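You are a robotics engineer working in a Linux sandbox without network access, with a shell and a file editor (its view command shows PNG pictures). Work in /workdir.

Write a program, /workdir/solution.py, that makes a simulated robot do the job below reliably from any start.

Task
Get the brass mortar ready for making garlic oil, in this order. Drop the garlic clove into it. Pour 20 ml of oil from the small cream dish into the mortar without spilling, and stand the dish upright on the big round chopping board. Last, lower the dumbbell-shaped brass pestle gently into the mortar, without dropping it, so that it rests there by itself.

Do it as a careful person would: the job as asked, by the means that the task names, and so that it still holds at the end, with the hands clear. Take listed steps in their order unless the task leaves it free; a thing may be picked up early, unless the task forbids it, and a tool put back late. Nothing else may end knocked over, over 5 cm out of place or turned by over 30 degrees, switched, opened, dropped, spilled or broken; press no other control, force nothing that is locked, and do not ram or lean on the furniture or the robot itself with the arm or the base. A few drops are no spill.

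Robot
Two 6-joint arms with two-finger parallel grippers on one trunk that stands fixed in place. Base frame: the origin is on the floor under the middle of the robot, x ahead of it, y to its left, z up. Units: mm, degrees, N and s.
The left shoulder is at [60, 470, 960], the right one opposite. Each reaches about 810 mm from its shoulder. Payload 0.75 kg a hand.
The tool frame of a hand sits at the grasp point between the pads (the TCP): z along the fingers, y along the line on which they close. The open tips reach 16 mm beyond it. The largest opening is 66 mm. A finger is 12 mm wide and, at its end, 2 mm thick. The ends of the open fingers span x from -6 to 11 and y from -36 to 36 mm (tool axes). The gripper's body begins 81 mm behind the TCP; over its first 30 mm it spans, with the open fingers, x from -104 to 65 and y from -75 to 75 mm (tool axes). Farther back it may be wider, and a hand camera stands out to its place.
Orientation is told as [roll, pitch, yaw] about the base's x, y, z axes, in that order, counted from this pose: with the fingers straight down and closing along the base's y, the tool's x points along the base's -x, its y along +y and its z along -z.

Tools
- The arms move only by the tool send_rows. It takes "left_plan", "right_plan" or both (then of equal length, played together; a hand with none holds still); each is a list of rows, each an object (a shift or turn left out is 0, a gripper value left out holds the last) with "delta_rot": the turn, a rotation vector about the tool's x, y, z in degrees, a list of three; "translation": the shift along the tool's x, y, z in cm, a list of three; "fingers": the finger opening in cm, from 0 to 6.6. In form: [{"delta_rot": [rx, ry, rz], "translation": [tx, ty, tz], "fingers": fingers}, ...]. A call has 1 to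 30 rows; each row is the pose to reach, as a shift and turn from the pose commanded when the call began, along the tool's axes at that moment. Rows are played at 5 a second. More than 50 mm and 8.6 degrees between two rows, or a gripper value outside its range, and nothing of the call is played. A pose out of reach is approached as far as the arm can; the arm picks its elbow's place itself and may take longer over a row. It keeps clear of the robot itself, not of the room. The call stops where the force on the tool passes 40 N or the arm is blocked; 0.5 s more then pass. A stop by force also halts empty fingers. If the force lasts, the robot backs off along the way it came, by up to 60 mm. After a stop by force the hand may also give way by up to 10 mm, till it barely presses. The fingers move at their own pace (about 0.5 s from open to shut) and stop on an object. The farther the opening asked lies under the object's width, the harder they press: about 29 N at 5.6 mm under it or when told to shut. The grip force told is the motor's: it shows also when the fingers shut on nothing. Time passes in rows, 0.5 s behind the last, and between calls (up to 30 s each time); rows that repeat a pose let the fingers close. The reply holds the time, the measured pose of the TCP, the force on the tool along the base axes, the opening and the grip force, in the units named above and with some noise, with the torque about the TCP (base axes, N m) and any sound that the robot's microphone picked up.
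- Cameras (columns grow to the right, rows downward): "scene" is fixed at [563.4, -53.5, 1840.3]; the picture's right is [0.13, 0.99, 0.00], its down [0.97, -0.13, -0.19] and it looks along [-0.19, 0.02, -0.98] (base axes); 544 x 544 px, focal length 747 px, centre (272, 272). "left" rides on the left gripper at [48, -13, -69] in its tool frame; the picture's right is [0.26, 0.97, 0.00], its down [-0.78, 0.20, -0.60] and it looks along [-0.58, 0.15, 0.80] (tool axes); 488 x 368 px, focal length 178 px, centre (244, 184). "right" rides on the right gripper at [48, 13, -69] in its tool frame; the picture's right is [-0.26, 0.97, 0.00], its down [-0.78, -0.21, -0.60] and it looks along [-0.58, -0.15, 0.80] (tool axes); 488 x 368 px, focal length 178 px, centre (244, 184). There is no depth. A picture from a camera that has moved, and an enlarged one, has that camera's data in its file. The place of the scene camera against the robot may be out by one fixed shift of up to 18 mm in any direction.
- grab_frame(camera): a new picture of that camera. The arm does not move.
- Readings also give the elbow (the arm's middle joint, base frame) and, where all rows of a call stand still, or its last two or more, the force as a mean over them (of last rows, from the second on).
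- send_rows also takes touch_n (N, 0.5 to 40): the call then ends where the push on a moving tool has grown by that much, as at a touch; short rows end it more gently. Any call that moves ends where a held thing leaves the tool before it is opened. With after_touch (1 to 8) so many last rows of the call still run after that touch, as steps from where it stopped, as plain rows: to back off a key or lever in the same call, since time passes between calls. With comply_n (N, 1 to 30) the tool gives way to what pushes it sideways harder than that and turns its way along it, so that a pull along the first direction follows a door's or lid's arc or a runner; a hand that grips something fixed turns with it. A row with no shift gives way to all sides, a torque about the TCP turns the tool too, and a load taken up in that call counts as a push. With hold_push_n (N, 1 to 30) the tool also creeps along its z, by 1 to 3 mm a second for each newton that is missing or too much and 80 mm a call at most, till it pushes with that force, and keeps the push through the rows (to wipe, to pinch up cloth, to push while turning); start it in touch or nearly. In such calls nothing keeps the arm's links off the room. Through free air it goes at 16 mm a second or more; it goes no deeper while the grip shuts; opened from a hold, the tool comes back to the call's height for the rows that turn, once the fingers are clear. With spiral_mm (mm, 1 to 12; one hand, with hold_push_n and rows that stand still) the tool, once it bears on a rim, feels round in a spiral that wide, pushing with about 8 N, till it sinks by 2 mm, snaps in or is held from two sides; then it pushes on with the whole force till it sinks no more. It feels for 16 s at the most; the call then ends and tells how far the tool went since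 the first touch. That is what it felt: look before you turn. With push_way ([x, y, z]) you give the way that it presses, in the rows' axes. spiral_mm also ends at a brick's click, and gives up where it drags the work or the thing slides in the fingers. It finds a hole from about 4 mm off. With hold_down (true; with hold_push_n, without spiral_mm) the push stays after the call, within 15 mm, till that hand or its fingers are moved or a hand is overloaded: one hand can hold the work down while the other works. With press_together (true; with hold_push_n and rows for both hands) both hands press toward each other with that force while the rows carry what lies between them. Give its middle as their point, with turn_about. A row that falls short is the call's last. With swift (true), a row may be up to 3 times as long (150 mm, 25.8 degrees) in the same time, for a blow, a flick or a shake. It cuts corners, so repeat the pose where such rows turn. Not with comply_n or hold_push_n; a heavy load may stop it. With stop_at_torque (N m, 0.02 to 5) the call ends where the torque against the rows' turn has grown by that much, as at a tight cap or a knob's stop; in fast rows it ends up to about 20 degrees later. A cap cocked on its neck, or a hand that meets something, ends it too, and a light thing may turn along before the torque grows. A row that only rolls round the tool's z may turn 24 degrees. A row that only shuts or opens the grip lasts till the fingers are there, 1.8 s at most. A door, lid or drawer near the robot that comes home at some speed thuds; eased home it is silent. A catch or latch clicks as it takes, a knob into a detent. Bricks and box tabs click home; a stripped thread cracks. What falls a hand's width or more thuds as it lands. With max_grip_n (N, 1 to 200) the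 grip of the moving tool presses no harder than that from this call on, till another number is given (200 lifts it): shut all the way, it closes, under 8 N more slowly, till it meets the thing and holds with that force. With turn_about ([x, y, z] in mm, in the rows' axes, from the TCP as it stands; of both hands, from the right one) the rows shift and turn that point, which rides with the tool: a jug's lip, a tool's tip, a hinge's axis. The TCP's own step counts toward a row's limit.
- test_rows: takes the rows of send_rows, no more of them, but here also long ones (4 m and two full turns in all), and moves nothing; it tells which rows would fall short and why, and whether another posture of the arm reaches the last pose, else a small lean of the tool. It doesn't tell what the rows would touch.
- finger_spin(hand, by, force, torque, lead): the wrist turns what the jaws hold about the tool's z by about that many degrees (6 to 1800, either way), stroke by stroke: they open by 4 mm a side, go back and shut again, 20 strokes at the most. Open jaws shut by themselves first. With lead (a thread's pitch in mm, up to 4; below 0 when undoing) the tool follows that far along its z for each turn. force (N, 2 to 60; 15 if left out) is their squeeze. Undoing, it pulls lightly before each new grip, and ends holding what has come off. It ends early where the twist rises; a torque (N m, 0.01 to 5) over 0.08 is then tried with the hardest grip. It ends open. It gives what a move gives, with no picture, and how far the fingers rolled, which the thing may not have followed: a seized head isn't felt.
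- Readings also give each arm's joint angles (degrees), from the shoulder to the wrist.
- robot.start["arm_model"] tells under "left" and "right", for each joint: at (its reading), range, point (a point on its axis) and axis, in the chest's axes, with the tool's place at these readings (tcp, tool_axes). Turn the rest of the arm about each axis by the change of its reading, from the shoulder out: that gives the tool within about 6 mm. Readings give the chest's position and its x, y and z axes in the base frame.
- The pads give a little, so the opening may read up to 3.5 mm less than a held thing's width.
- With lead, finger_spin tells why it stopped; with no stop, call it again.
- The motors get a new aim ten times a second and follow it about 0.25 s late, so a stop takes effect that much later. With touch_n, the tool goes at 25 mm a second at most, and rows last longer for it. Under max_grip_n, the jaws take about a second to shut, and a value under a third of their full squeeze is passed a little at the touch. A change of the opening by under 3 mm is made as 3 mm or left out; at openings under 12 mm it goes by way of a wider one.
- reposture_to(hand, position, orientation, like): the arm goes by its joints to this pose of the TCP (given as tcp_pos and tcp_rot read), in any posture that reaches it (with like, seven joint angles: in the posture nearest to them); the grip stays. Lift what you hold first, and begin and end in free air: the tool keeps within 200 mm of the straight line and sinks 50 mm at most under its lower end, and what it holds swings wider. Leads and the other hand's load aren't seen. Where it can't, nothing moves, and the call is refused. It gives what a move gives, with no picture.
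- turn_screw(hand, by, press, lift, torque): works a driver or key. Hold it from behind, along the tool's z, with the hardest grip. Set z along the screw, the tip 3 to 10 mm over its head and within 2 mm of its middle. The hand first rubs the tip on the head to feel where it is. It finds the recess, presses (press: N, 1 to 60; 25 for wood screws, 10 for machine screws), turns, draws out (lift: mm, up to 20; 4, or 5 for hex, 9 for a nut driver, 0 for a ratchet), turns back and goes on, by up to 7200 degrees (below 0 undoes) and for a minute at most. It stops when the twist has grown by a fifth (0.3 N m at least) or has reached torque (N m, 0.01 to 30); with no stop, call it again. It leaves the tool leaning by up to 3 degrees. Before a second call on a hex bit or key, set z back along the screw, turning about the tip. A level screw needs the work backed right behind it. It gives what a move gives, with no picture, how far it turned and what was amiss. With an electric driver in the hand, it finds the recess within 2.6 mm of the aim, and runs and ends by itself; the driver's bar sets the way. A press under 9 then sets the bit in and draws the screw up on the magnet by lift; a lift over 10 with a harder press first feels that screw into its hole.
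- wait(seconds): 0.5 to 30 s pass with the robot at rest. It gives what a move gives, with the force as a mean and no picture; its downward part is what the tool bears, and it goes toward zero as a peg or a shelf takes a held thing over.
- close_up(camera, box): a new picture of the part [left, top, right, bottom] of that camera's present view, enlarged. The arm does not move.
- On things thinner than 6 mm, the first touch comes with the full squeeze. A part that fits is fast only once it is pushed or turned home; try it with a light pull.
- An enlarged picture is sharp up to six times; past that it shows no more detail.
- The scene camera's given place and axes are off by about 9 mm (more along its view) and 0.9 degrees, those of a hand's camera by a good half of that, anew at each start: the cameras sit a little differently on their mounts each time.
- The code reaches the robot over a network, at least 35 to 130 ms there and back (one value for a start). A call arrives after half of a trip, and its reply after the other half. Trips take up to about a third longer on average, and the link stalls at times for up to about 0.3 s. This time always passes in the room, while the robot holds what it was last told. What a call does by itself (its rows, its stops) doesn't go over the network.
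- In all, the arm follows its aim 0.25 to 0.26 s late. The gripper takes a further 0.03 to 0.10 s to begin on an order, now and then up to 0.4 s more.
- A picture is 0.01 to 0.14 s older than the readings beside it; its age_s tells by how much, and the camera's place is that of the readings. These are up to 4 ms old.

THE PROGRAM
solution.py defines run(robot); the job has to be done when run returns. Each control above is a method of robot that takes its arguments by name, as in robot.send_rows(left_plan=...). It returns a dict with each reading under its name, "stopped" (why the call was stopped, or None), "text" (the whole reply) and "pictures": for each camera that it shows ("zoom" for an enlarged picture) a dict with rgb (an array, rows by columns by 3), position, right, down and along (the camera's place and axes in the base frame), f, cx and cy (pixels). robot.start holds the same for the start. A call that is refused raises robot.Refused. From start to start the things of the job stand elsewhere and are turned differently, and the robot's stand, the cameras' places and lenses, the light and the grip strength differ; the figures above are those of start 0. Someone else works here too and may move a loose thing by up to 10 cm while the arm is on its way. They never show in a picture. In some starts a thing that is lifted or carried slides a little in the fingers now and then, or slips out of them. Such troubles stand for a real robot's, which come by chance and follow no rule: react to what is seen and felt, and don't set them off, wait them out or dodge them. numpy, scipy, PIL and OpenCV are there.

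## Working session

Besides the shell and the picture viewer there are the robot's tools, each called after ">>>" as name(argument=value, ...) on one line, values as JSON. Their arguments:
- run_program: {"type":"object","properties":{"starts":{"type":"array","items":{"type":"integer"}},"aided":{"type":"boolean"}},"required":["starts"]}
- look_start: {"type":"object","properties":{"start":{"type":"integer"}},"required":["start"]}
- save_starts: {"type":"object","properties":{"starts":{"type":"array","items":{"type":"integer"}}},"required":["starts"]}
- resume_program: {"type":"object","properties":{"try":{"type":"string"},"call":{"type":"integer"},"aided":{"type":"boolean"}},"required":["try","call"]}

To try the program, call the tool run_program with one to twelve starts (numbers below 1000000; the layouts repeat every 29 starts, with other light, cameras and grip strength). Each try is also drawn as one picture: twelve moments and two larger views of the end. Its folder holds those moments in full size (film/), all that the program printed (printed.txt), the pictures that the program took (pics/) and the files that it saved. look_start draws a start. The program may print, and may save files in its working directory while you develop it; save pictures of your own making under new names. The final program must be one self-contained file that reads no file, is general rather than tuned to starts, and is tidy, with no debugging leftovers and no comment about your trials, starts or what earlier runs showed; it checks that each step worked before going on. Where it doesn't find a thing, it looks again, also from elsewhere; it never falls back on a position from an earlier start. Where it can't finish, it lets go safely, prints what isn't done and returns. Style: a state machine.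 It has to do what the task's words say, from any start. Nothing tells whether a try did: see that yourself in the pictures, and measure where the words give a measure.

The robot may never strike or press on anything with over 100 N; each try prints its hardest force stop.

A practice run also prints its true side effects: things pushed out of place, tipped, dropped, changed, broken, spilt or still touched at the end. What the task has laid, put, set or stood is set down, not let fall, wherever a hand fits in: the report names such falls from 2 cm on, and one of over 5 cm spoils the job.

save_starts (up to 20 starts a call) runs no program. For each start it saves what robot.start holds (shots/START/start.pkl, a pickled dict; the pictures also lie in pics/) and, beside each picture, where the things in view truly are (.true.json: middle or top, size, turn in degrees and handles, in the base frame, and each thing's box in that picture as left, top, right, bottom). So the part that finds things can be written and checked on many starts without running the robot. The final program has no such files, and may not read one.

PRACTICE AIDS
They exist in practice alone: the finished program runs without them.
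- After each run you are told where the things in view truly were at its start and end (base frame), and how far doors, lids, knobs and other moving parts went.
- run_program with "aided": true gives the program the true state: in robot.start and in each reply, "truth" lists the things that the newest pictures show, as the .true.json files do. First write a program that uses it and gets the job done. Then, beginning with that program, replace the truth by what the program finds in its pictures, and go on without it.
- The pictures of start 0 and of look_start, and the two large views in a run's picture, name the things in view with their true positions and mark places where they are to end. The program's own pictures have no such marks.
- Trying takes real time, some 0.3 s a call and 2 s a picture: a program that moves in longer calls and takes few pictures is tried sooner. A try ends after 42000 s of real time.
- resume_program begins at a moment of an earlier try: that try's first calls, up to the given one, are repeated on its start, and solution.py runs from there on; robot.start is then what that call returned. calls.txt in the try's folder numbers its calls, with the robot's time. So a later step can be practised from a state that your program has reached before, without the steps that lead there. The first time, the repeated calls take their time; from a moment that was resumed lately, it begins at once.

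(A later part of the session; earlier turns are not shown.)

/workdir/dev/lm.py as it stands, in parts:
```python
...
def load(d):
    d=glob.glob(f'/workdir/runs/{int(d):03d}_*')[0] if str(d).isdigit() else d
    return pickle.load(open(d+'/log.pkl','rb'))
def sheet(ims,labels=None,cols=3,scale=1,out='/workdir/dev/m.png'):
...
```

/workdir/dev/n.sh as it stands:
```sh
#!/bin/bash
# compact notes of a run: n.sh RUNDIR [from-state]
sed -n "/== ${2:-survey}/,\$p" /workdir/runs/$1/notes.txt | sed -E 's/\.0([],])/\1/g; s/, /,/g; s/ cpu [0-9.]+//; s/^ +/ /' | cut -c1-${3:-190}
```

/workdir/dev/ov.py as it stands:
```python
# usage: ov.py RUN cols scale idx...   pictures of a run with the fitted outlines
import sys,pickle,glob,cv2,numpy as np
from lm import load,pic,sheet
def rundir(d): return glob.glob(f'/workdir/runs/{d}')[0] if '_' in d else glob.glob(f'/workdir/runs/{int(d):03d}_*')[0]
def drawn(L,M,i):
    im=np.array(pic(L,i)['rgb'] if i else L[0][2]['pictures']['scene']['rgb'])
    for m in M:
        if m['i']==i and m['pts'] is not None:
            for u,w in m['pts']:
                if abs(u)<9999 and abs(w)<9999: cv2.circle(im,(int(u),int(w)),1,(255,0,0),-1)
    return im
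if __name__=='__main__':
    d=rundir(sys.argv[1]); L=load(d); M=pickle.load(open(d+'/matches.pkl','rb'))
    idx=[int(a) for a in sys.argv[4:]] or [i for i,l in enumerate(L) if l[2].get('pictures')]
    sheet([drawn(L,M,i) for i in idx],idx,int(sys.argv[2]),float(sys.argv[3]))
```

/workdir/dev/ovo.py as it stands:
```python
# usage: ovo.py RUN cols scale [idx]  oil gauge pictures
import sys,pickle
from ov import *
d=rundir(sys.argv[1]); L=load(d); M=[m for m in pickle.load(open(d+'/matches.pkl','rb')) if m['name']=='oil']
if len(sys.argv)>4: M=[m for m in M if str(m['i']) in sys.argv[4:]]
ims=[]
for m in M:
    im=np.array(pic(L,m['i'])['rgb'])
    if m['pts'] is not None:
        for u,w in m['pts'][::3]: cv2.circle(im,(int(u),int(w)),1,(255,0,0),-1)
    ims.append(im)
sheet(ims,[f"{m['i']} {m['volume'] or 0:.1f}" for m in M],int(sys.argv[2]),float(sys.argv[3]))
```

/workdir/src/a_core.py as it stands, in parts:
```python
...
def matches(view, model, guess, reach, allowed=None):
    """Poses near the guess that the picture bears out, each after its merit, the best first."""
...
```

```bash
cd /workdir && dev/n.sh 010_start0 x 200 >/dev/null; for r in 010_start0 010_start1; do grep -E "oil|before|after|reached" runs/$r/notes.txt | cut -c1-200; echo; done; tail -22 runs/010_start1/notes.txt | cut -c1-200; cd dev; python3 ovo.py 010_start0 3 0.9
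```

```text
 ~ #26 oil 46.13 dish tilt 0.0 oil tilt 0.17 off 0.17
 ~ #29 oil 45.87 dish tilt 2.96 oil tilt 2.29 off 0.69
 ~ #31 oil 44.22 dish tilt 1.79 oil tilt 1.23 off 1.21
 ~ #32 oil 44.22 dish tilt 1.38 oil tilt 1.1 off 0.67
before 0 44.22 t 22.2
 ~ #34 oil 44.74 dish tilt 1.26 oil tilt 1.48 off 0.72
before 1 44.74 t 24.1
 ~ #36 oil 45.86 dish tilt 1.42 oil tilt 1.33 off 0.11
before 2 45.86 t 25.8
reached 29.93 {'name': 'oil dish', 'centre': [419.0, -214.0, 934.0], 'size': [94.0, 94.0, 34.0], 'yaw': -95.0, 'tilt': 29, 'foot_top_z': [887.0, 981.0]}
 ~ #44 oil 21.58 dish tilt 0.11 oil tilt 0.38 off 0.49
after 0 21.58 t 47.0
 ~ #46 oil 20.81 dish tilt 0.34 oil tilt 0.33 off 0.51
after 1 20.81 t 48.7
 ~ #48 oil 20.94 dish tilt 0.28 oil tilt 0.26 off 0.35
after 2 20.94 t 50.4

 ~ #22 oil 53.92 dish tilt 0.0 oil tilt 0.59 off 0.59
 ~ #25 oil 53.97 dish tilt 1.11 oil tilt 0.87 off 0.66
 ~ #27 oil 44.53 dish tilt 3.74 oil tilt 2.87 off 0.89
 ~ #28 oil 54.06 dish tilt 2.94 oil tilt 3.77 off 0.91
before 0 54.06 t 24.9
 ~ #30 oil 54.06 dish tilt 3.63 oil tilt 3.71 off 0.14
before 1 54.06 t 27.2
 ~ #32 oil 54.11 dish tilt 3.21 oil tilt 3.5 off 0.71
before 2 54.11 t 29.2
reached 65.45 {'name': 'oil dish', 'centre': [604.0, -252.0, 937.0], 'size': [94.0, 94.0, 34.0], 'yaw': 52.0, 'tilt': 65, 'foot_top_z': [879.0, 995.0]}

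 ? #30 dish reach 6 merit [0.75] [603.2, -259.6, 889.6] moved [0.7, 0.2, 1.1] tilt 3.63 cpu 0.04
 ? #30 dish reach 6 merit [0.75] [603.7, -259.5, 889.1] moved [0.7, -6.9, -0.5] tilt 3.41 cpu 0.03
 ? #30 dish reach 6 merit [0.75] [603.1, -259.6, 889.6] moved [2.4, 7.0, 2.8] tilt 3.58 cpu 0.03
 ~ #30 oil 54.06 dish tilt 3.63 oil tilt 3.71 off 0.14
before 1 54.06 t 27.2
 ? #32 dish reach 6 merit [0.76] [603.7, -259.3, 890.7] moved [0.5, 0.3, 1.2] tilt 3.66 cpu 0.03
 ? #32 dish reach 6 merit [0.76] [604.6, -259.2, 889.8] moved [1.0, -6.9, -0.9] tilt 3.21 cpu 0.03
 ? #32 dish reach 6 merit [0.75] [603.6, -259.3, 890.8] moved [2.2, 7.3, 3.0] tilt 3.66 cpu 0.03
 ~ #32 oil 54.11 dish tilt 3.21 oil tilt 3.5 off 0.71
before 2 54.11 t 29.2
   #34 r n3 d [1.6, 5.7, -10.7] -> [562.6, -253.6, 908.6] [31.8, 7.5, -92.6] F [19.1, 9.5, -3.2] op 4.1 22.6 q [27, 24, 93, -17, 33, 133]  t 32.5
   #35 r n1 d [-0.5, -5.7, 2.9] -> [559.4, -252.9, 904.1] [32.2, 7.1, -91.9] F [17.9, 8.4, -3.6] op 4.1 23.0 q [27, 24, 94, -18, 32, 134]  t 33.4
   #36 r n30 d [18.0, 14.9, -21.1] -> [559.6, -237.7, 949.1] [29.7, -34.9, -93.1] F [-18.7, -17.1, -3.0] op 3.8 22.8 q [40, 39, 64, -46, 80, 133]  t 40.1
   #37 r n15 d [-1.3, 5.8, -9.3] -> [562.0, -232.1, 958.5] [27.7, -50.1, -92.6] F [-8.5, -7.6, 0.4] op 3.8 22.7 q [42, 49, 50, -54, 94, 124]  t 43.7
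   #38 r n20 d [13.1, -3.0, 6.4] -> [561.9, -229.2, 944.4] [23.9, -57.3, -89.4] F [-7.4, -8.0, 1.7] op 3.8 23.1 q [43, 54, 44, -58, 98, 119]  t 48.4
   #39 r n1 d [0.4, 0.5, 0.4] -> [562.6, -229.4, 943.1] [23.8, -57.9, -89.4] F [-22.4, -22.7, -1.9] op 3.8 22.8 q [43, 55, 44, -59, 99, 119]  t 49.3
reached 65.45 {'name': 'oil dish', 'centre': [604.0, -252.0, 937.0], 'size': [94.0, 94.0, 34.0], 'yaw': 52.0, 'tilt': 65, 'foot_top_z': [879.0, 995.0]}
   #41 r n30 d [13.8, -12.9, 23.6] -> [558.8, -243.6, 899.7] [28.3, -17.1, -91.8] F [16.7, 12.6, -4.1] op 3.8 23.8 q [35, 33, 78, -35, 59, 138]  t 60.8
   #42 r n20 d [-3.9, -8.3, 13.6] -> [558.6, -252.1, 886.8] [30.1, 5.9, -92.3] F [17.8, 10.4, -4.5] op 3.8 22.6 q [27, 26, 93, -18, 33, 134]  t 65.5
 ? #43 dish reach 6 merit [0.31] [601.7, -258.6, 885.1] moved [-2.2, -0.7, -1.9] tilt 2.74 cpu 0.03
 ? #43 dish reach 6 merit [0.3] [602.1, -258.5, 884.8] moved [-2.2, -8.3, -3.1] tilt 2.67 cpu 0.03
 ? #43 dish reach 6 merit [0.31] [601.5, -258.6, 885.3] moved [-0.9, 6.6, -0.1] tilt 2.78 cpu 0.03
```

View /workdir/dev/m.png

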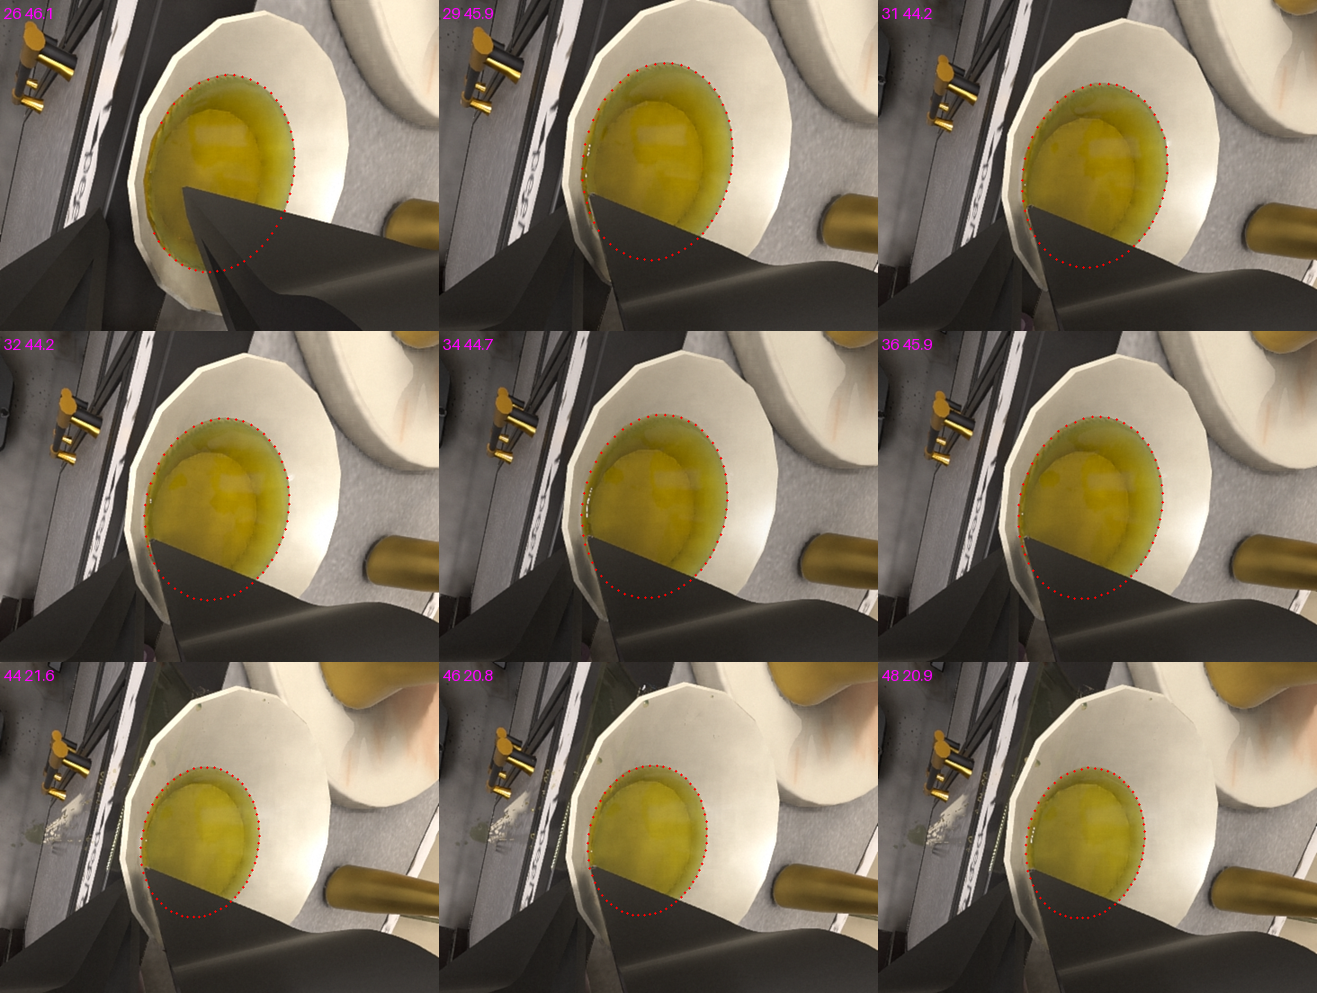

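View /workdir/runs/010_start1/film.png

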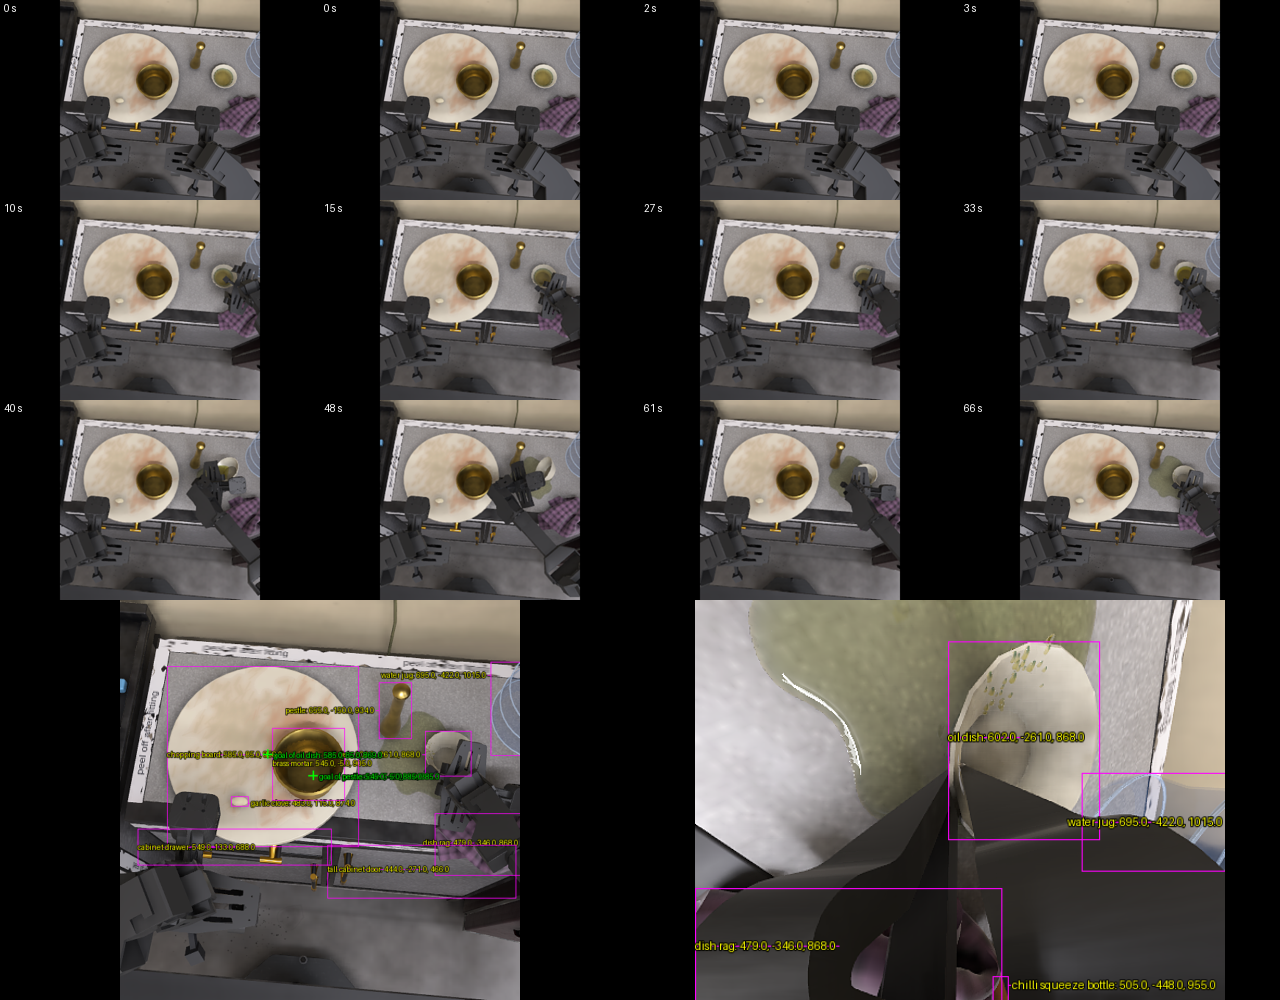

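```bash
cd /workdir/dev && cat > looks.py <<'E'
import sys,json,pickle,numpy as np
from lm import sheet
from PIL import Image
ims=[];lab=[]
for i in range(40):
    s=pickle.load(open(f'/workdir/shots/{i}/start.pkl','rb'))
    T={o['name']:o for o in json.load(open(f'/workdir/shots/{i}/pics/000_scene.true.json'))['things']}
    b=T['oil dish']['box']; cx,cy=(b[0]+b[2])//2,(b[1]+b[3])//2
    im=Image.fromarray(s['pictures']['scene']['rgb']).crop((cx-42,cy-42,cx+42,cy+42)).resize((168,168),Image.BICUBIC)
    ims.append(np.array(im)); lab.append(i)
sheet(ims,lab,8)
E
python3 looks.py
```

```text
(no output)
```

View /workdir/dev/m.png

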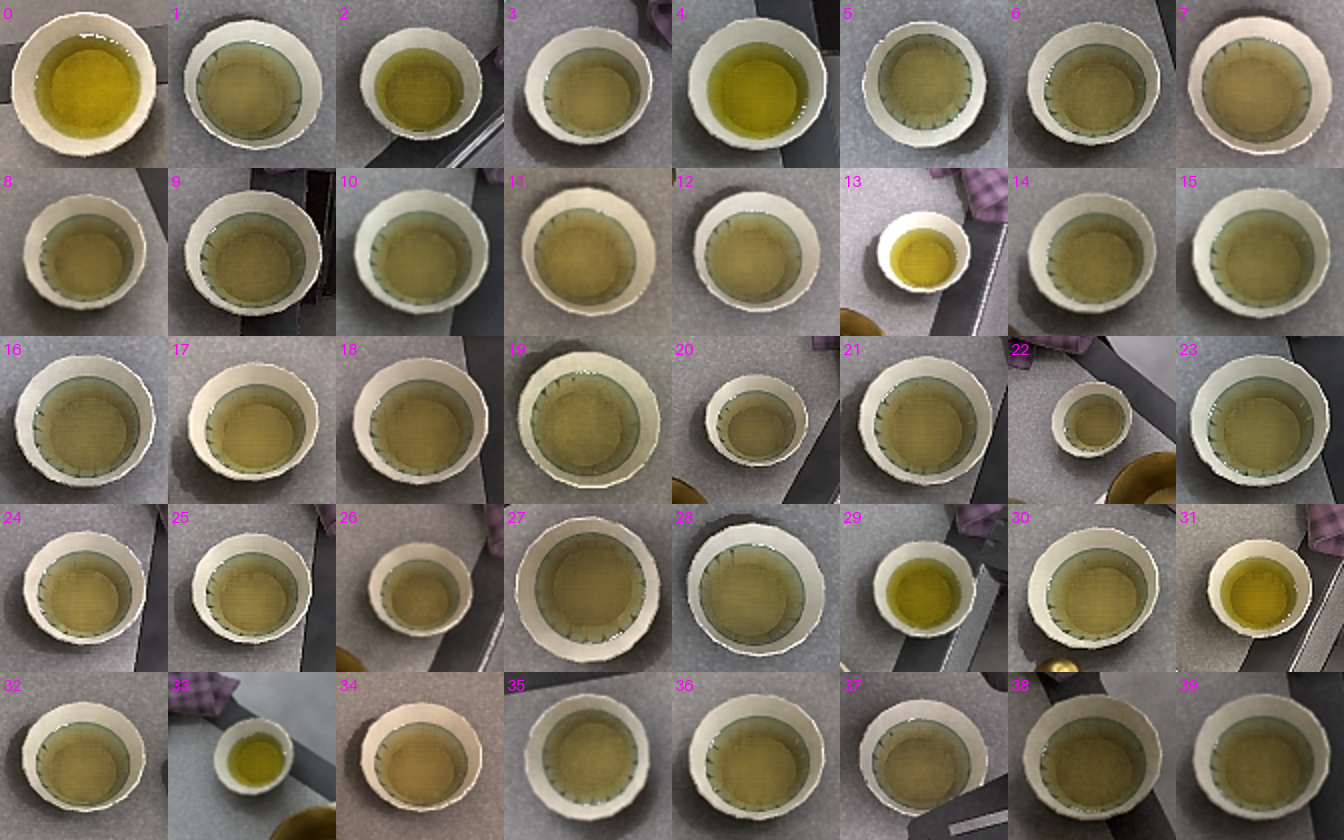

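```bash
cd /workdir/dev && cat > creep.py <<'E'
import sys,numpy as np
from lm import load
for r in sys.argv[1:]:
    L=load('/workdir/runs/'+r); prev={}
    for i,(n,k,o) in enumerate(L):
        for h in('left','right'):
            if h+'_tcp_pos' not in o: continue
            cur=(np.array(o[h+'_tcp_pos']),np.array(o[h+'_tcp_rot']),o['time'])
            plan=k.get(h+'_plan')
            still= n=='wait' or (n=='send_rows' and (plan is None or np.abs(plan[-1]['translation']).max()<1e-6))
            if still and h in prev and (np.abs(cur[0]-prev[h][0]).max()>0.4 or plan or (n=='wait' and h=='right')):
                print(r,i,n,h,'fing' if plan else '',(cur[0]-prev[h][0]).round(1),(cur[1]-prev[h][1]).round(1),round(cur[2]-prev[h][2],1),o[h+'_contact_force'])
            prev[h]=cur
E
python3 creep.py 009_start0 009_start1 010_start0 010_start1; python3 -c "
from lm import load
L=load('/workdir/runs/009_start1'); print(L[0][2]['arm_model']['right']); print(L[62][2]['text']); print(L[81][2]['text'])"
```

```text
009_start0 30 send_rows left fing [ 3.1  6.4 -0.2] [-0.2  0.6  1.2] 3.7 [9.1, -6.3, 5.9]
009_start1 22 send_rows left fing [ 1.2 -0.7 -0.1] [ 0.2 -0.1  0. ] 3.9 [-2.7, 2.8, 5.8]
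009_start1 33 send_rows left fing [-0.6 -1.2  0.1] [-0.8  0.   0.5] 1.4 [-15.4, 13.5, -0.9]
009_start1 38 send_rows left  [-0.6  0.4 -0.4] [-0.1  0.1  0. ] 5.2 [7.4, -4.1, 5.1]
009_start1 62 send_rows right fing [-0.1  1.1  1.8] [ 0.  -0.3  0.4] 3.2 [-5.9, -3.9, -0.9]
009_start1 63 send_rows right fing [0.1 0.4 0.3] [ 0.   0.1 -0.1] 1.1 [-2.7, -0.7, -0.6]
009_start1 81 wait right  [-0.1  0.1 -0.5] [-0.1  0.   0. ] 2.7 [-8.1, -9.0, -2.7]
009_start1 84 wait right  [0.2 0.  0.1] [0.1 0.  0. ] 1.6 [-6.3, -4.3, -3.0]
009_start1 96 wait right  [-0.3 -0.1 -0.9] [-0.1  0.   0. ] 2.7 [0.3, -1.1, 2.9]
009_start1 99 wait right  [ 0.3 -0.3  0.5] [0.1 0.  0. ] 1.7 [-7.3, -5.3, -5.8]
009_start1 109 wait right  [0.2 0.3 0.3] [ 0.   0.  -0.1] 2.6 [-15.1, -16.9, -5.7]
009_start1 112 wait right  [ 0.1 -0.1 -0.1] [0. 0. 0.] 1.6 [-2.2, -1.0, -1.0]
010_start0 11 send_rows left  [-0.3 -0.1  0.5] [-0.1  0.1 -0.1] 7.5 [-2.6, 3.2, -5.2]
010_start0 27 send_rows right fing [-0.8 -1.3 -1.3] [-0.3  0.1 -0.6] 3.0 [0.7, 0.4, 0.5]
010_start0 28 send_rows right fing [-0.1  0.1  0. ] [0.  0.1 0. ] 1.0 [1.4, 1.8, 1.3]
010_start0 33 wait right  [1.1 0.6 1.6] [-0.1  0.   0. ] 1.9 [-0.8, 1.4, -8.4]
010_start0 35 wait right  [0.1 0.  0.6] [0.2 0.1 0. ] 1.7 [2.8, 2.0, -6.6]
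010_start0 37 wait right  [0.3 0.1 0.4] [ 0.  -0.1  0.1] 1.7 [2.4, 2.4, -7.0]
010_start0 42 wait right  [-0.8 -0.1 -0.7] [-0.1  0.   0.1] 4.5 [3.8, 3.4, 0.0]
010_start0 45 wait right  [0.5 0.1 0.4] [0. 0. 0.] 1.7 [-11.0, -2.5, -0.1]
010_start0 47 wait right  [0.3 0.2 0. ] [0.1 0.  0. ] 1.7 [-8.2, -2.2, 1.9]
010_start0 49 wait right  [0.3 0.1 0.1] [0. 0. 0.] 1.7 [-7.4, -1.0, 1.2]
010_start1 23 send_rows right fing [ 1.2 -1.2  0.5] [0.1 0.  0.1] 3.2 [-8.0, -3.0, 2.0]
010_start1 24 send_rows right fing [0.2 0.1 0.1] [0.  0.  0.1] 1.0 [-8.0, -3.0, 2.4]
010_start1 29 wait right  [0.5 0.2 1.5] [0.1 0.1 0. ] 2.3 [1.9, -0.5, -10.5]
010_start1 31 wait right  [0.5 0.  1.1] [0.1 0.1 0. ] 2.0 [4.0, 2.0, -8.7]
010_start1 33 wait right  [0.1 0.2 1.1] [0.1 0.  0. ] 2.1 [2.8, 2.5, -8.3]
010_start1 40 wait right  [0.1 0.5 0.2] [ 0.2  0.  -0.2] 4.7 [-16.4, -16.4, 1.2]
{'at': [59.61, 12.63, 0.0, 51.18, 0.01, 116.78, 59.53], 'range': [[-175.0, 175.0], [-104.0, 70.0], [0.0, 0.0], [2.0, 178.0], [-175.0, 175.0], [-105.0, 126.0], [-175.0, 175.0]], 'point': [[60.0, -470.0, -48.1], [60.0, -470.0, 0.0], [60.0, -470.0, 0.0], [122.6, -363.3, 279.7], [213.4, -208.5, 368.0], [258.8, -131.1, 412.1], [258.2, -132.0, 307.4]], 'axis': [[0.0, 0.0, 1.0], [-0.8626, 0.5059, 0.0], [0.0, 0.0, 0.0], [-0.8626, 0.5059, 0.0], [0.454, 0.774, 0.4413], [-0.8626, 0.5059, 0.0001], [-0.0053, -0.0088, -0.9999]], 'slides': [False, False, False, False, False, False, False], 'tcp': [257.8, -132.9, 212.4], 'tool_axes': [[-1.0, -0.0006, 0.0045], [-0.0007, 1.0, -0.0088], [-0.0045, -0.0088, -1.0]]}
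time: 62.1
left_tcp_pos: [296.4, 356.1, 1128.6]
left_tcp_rot: [-4.2, -15.7, -42.1]
left_contact_force: [4.5, -1.4, 1.8]
left_mean force: [4.22, -1.91, 1.12]
left_wrist_torque: [-0.02, -0.05, 0.06]
left_opening: 34.3
left_gripper_force: 0.1
left_joint angles: [18.0, -25.6, 0.0, 103.3, 10.1, 89.7, -23.7]
left_elbow: [-12.0, 494.1, 1256.0]
right_tcp_pos: [559.0, -248.7, 884.9]
right_tcp_rot: [30.7, 8.8, -92.4]
right_contact_force: [-5.9, -3.9, -0.9]
right_mean force: [-3.83, -2.75, -2.53]
right_wrist_torque: [0.22, -0.3, 0.08]
right_opening: 4.9
right_gripper_force: 6.7
right_joint angles: [26.7, 25.7, 0.0, 94.4, -15.5, 29.9, 132.9]
right_elbow: [223.9, -387.2, 1205.1]
right joints allow a turn about the tool's z of: [40.0, -310.0]
chest position: [0.1, -0.1, 960.0]
chest axes: [[1.0, 0.0, 0.0], [0.0, 1.0, 0.0], [0.0, 0.0, 1.0]]
time: 90.7
left_tcp_pos: [295.5, 356.2, 1129.3]
left_tcp_rot: [-4.1, -15.8, -42.2]
left_contact_force: [2.5, 0.4, 0.5]
left_mean force: [2.55, -0.42, 0.61]
left_wrist_torque: [0.0, -0.01, -0.02]
left_opening: 34.3
left_gripper_force: 0.0
left_joint angles: [18.0, -25.9, 0.0, 103.3, 10.1, 89.7, -23.7]
left_elbow: [-14.3, 494.0, 1256.0]
right_tcp_pos: [529.5, -59.5, 1007.6]
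right_tcp_rot: [31.8, -15.5, -48.9]
right_contact_force: [-8.1, -9.0, -2.7]
right_mean force: [-8.64, -10.25, -1.97]
right_wrist_torque: [0.23, -0.15, 0.09]
right_opening: 4.3
right_gripper_force: 23.1
right_joint angles: [46.2, 34.8, 0.0, 55.4, -18.4, 59.5, 95.6]
right_elbow: [212.1, -311.2, 1172.4]
chest position: [0.1, -0.1, 960.0]
chest axes: [[1.0, 0.0, 0.0], [0.0, 1.0, 0.0], [0.0, 0.0, 1.0]]
```

```bash
cd /workdir/dev && python3 - <<'E'
from ov import *
ims=[];lab=[]
for r,idx in(('009_start0',(34,35,39)),('009_start1',(26,27,30,32,35,37))):
    d=rundir(r); L=load(d); M=pickle.load(open(d+'/matches.pkl','rb'))
    for i in idx: ims.append(drawn(L,M,i)[:368]); lab.append(f'{r} {i}')
sheet(ims,lab,3,0.85)
E
```

```text
(no output)
```

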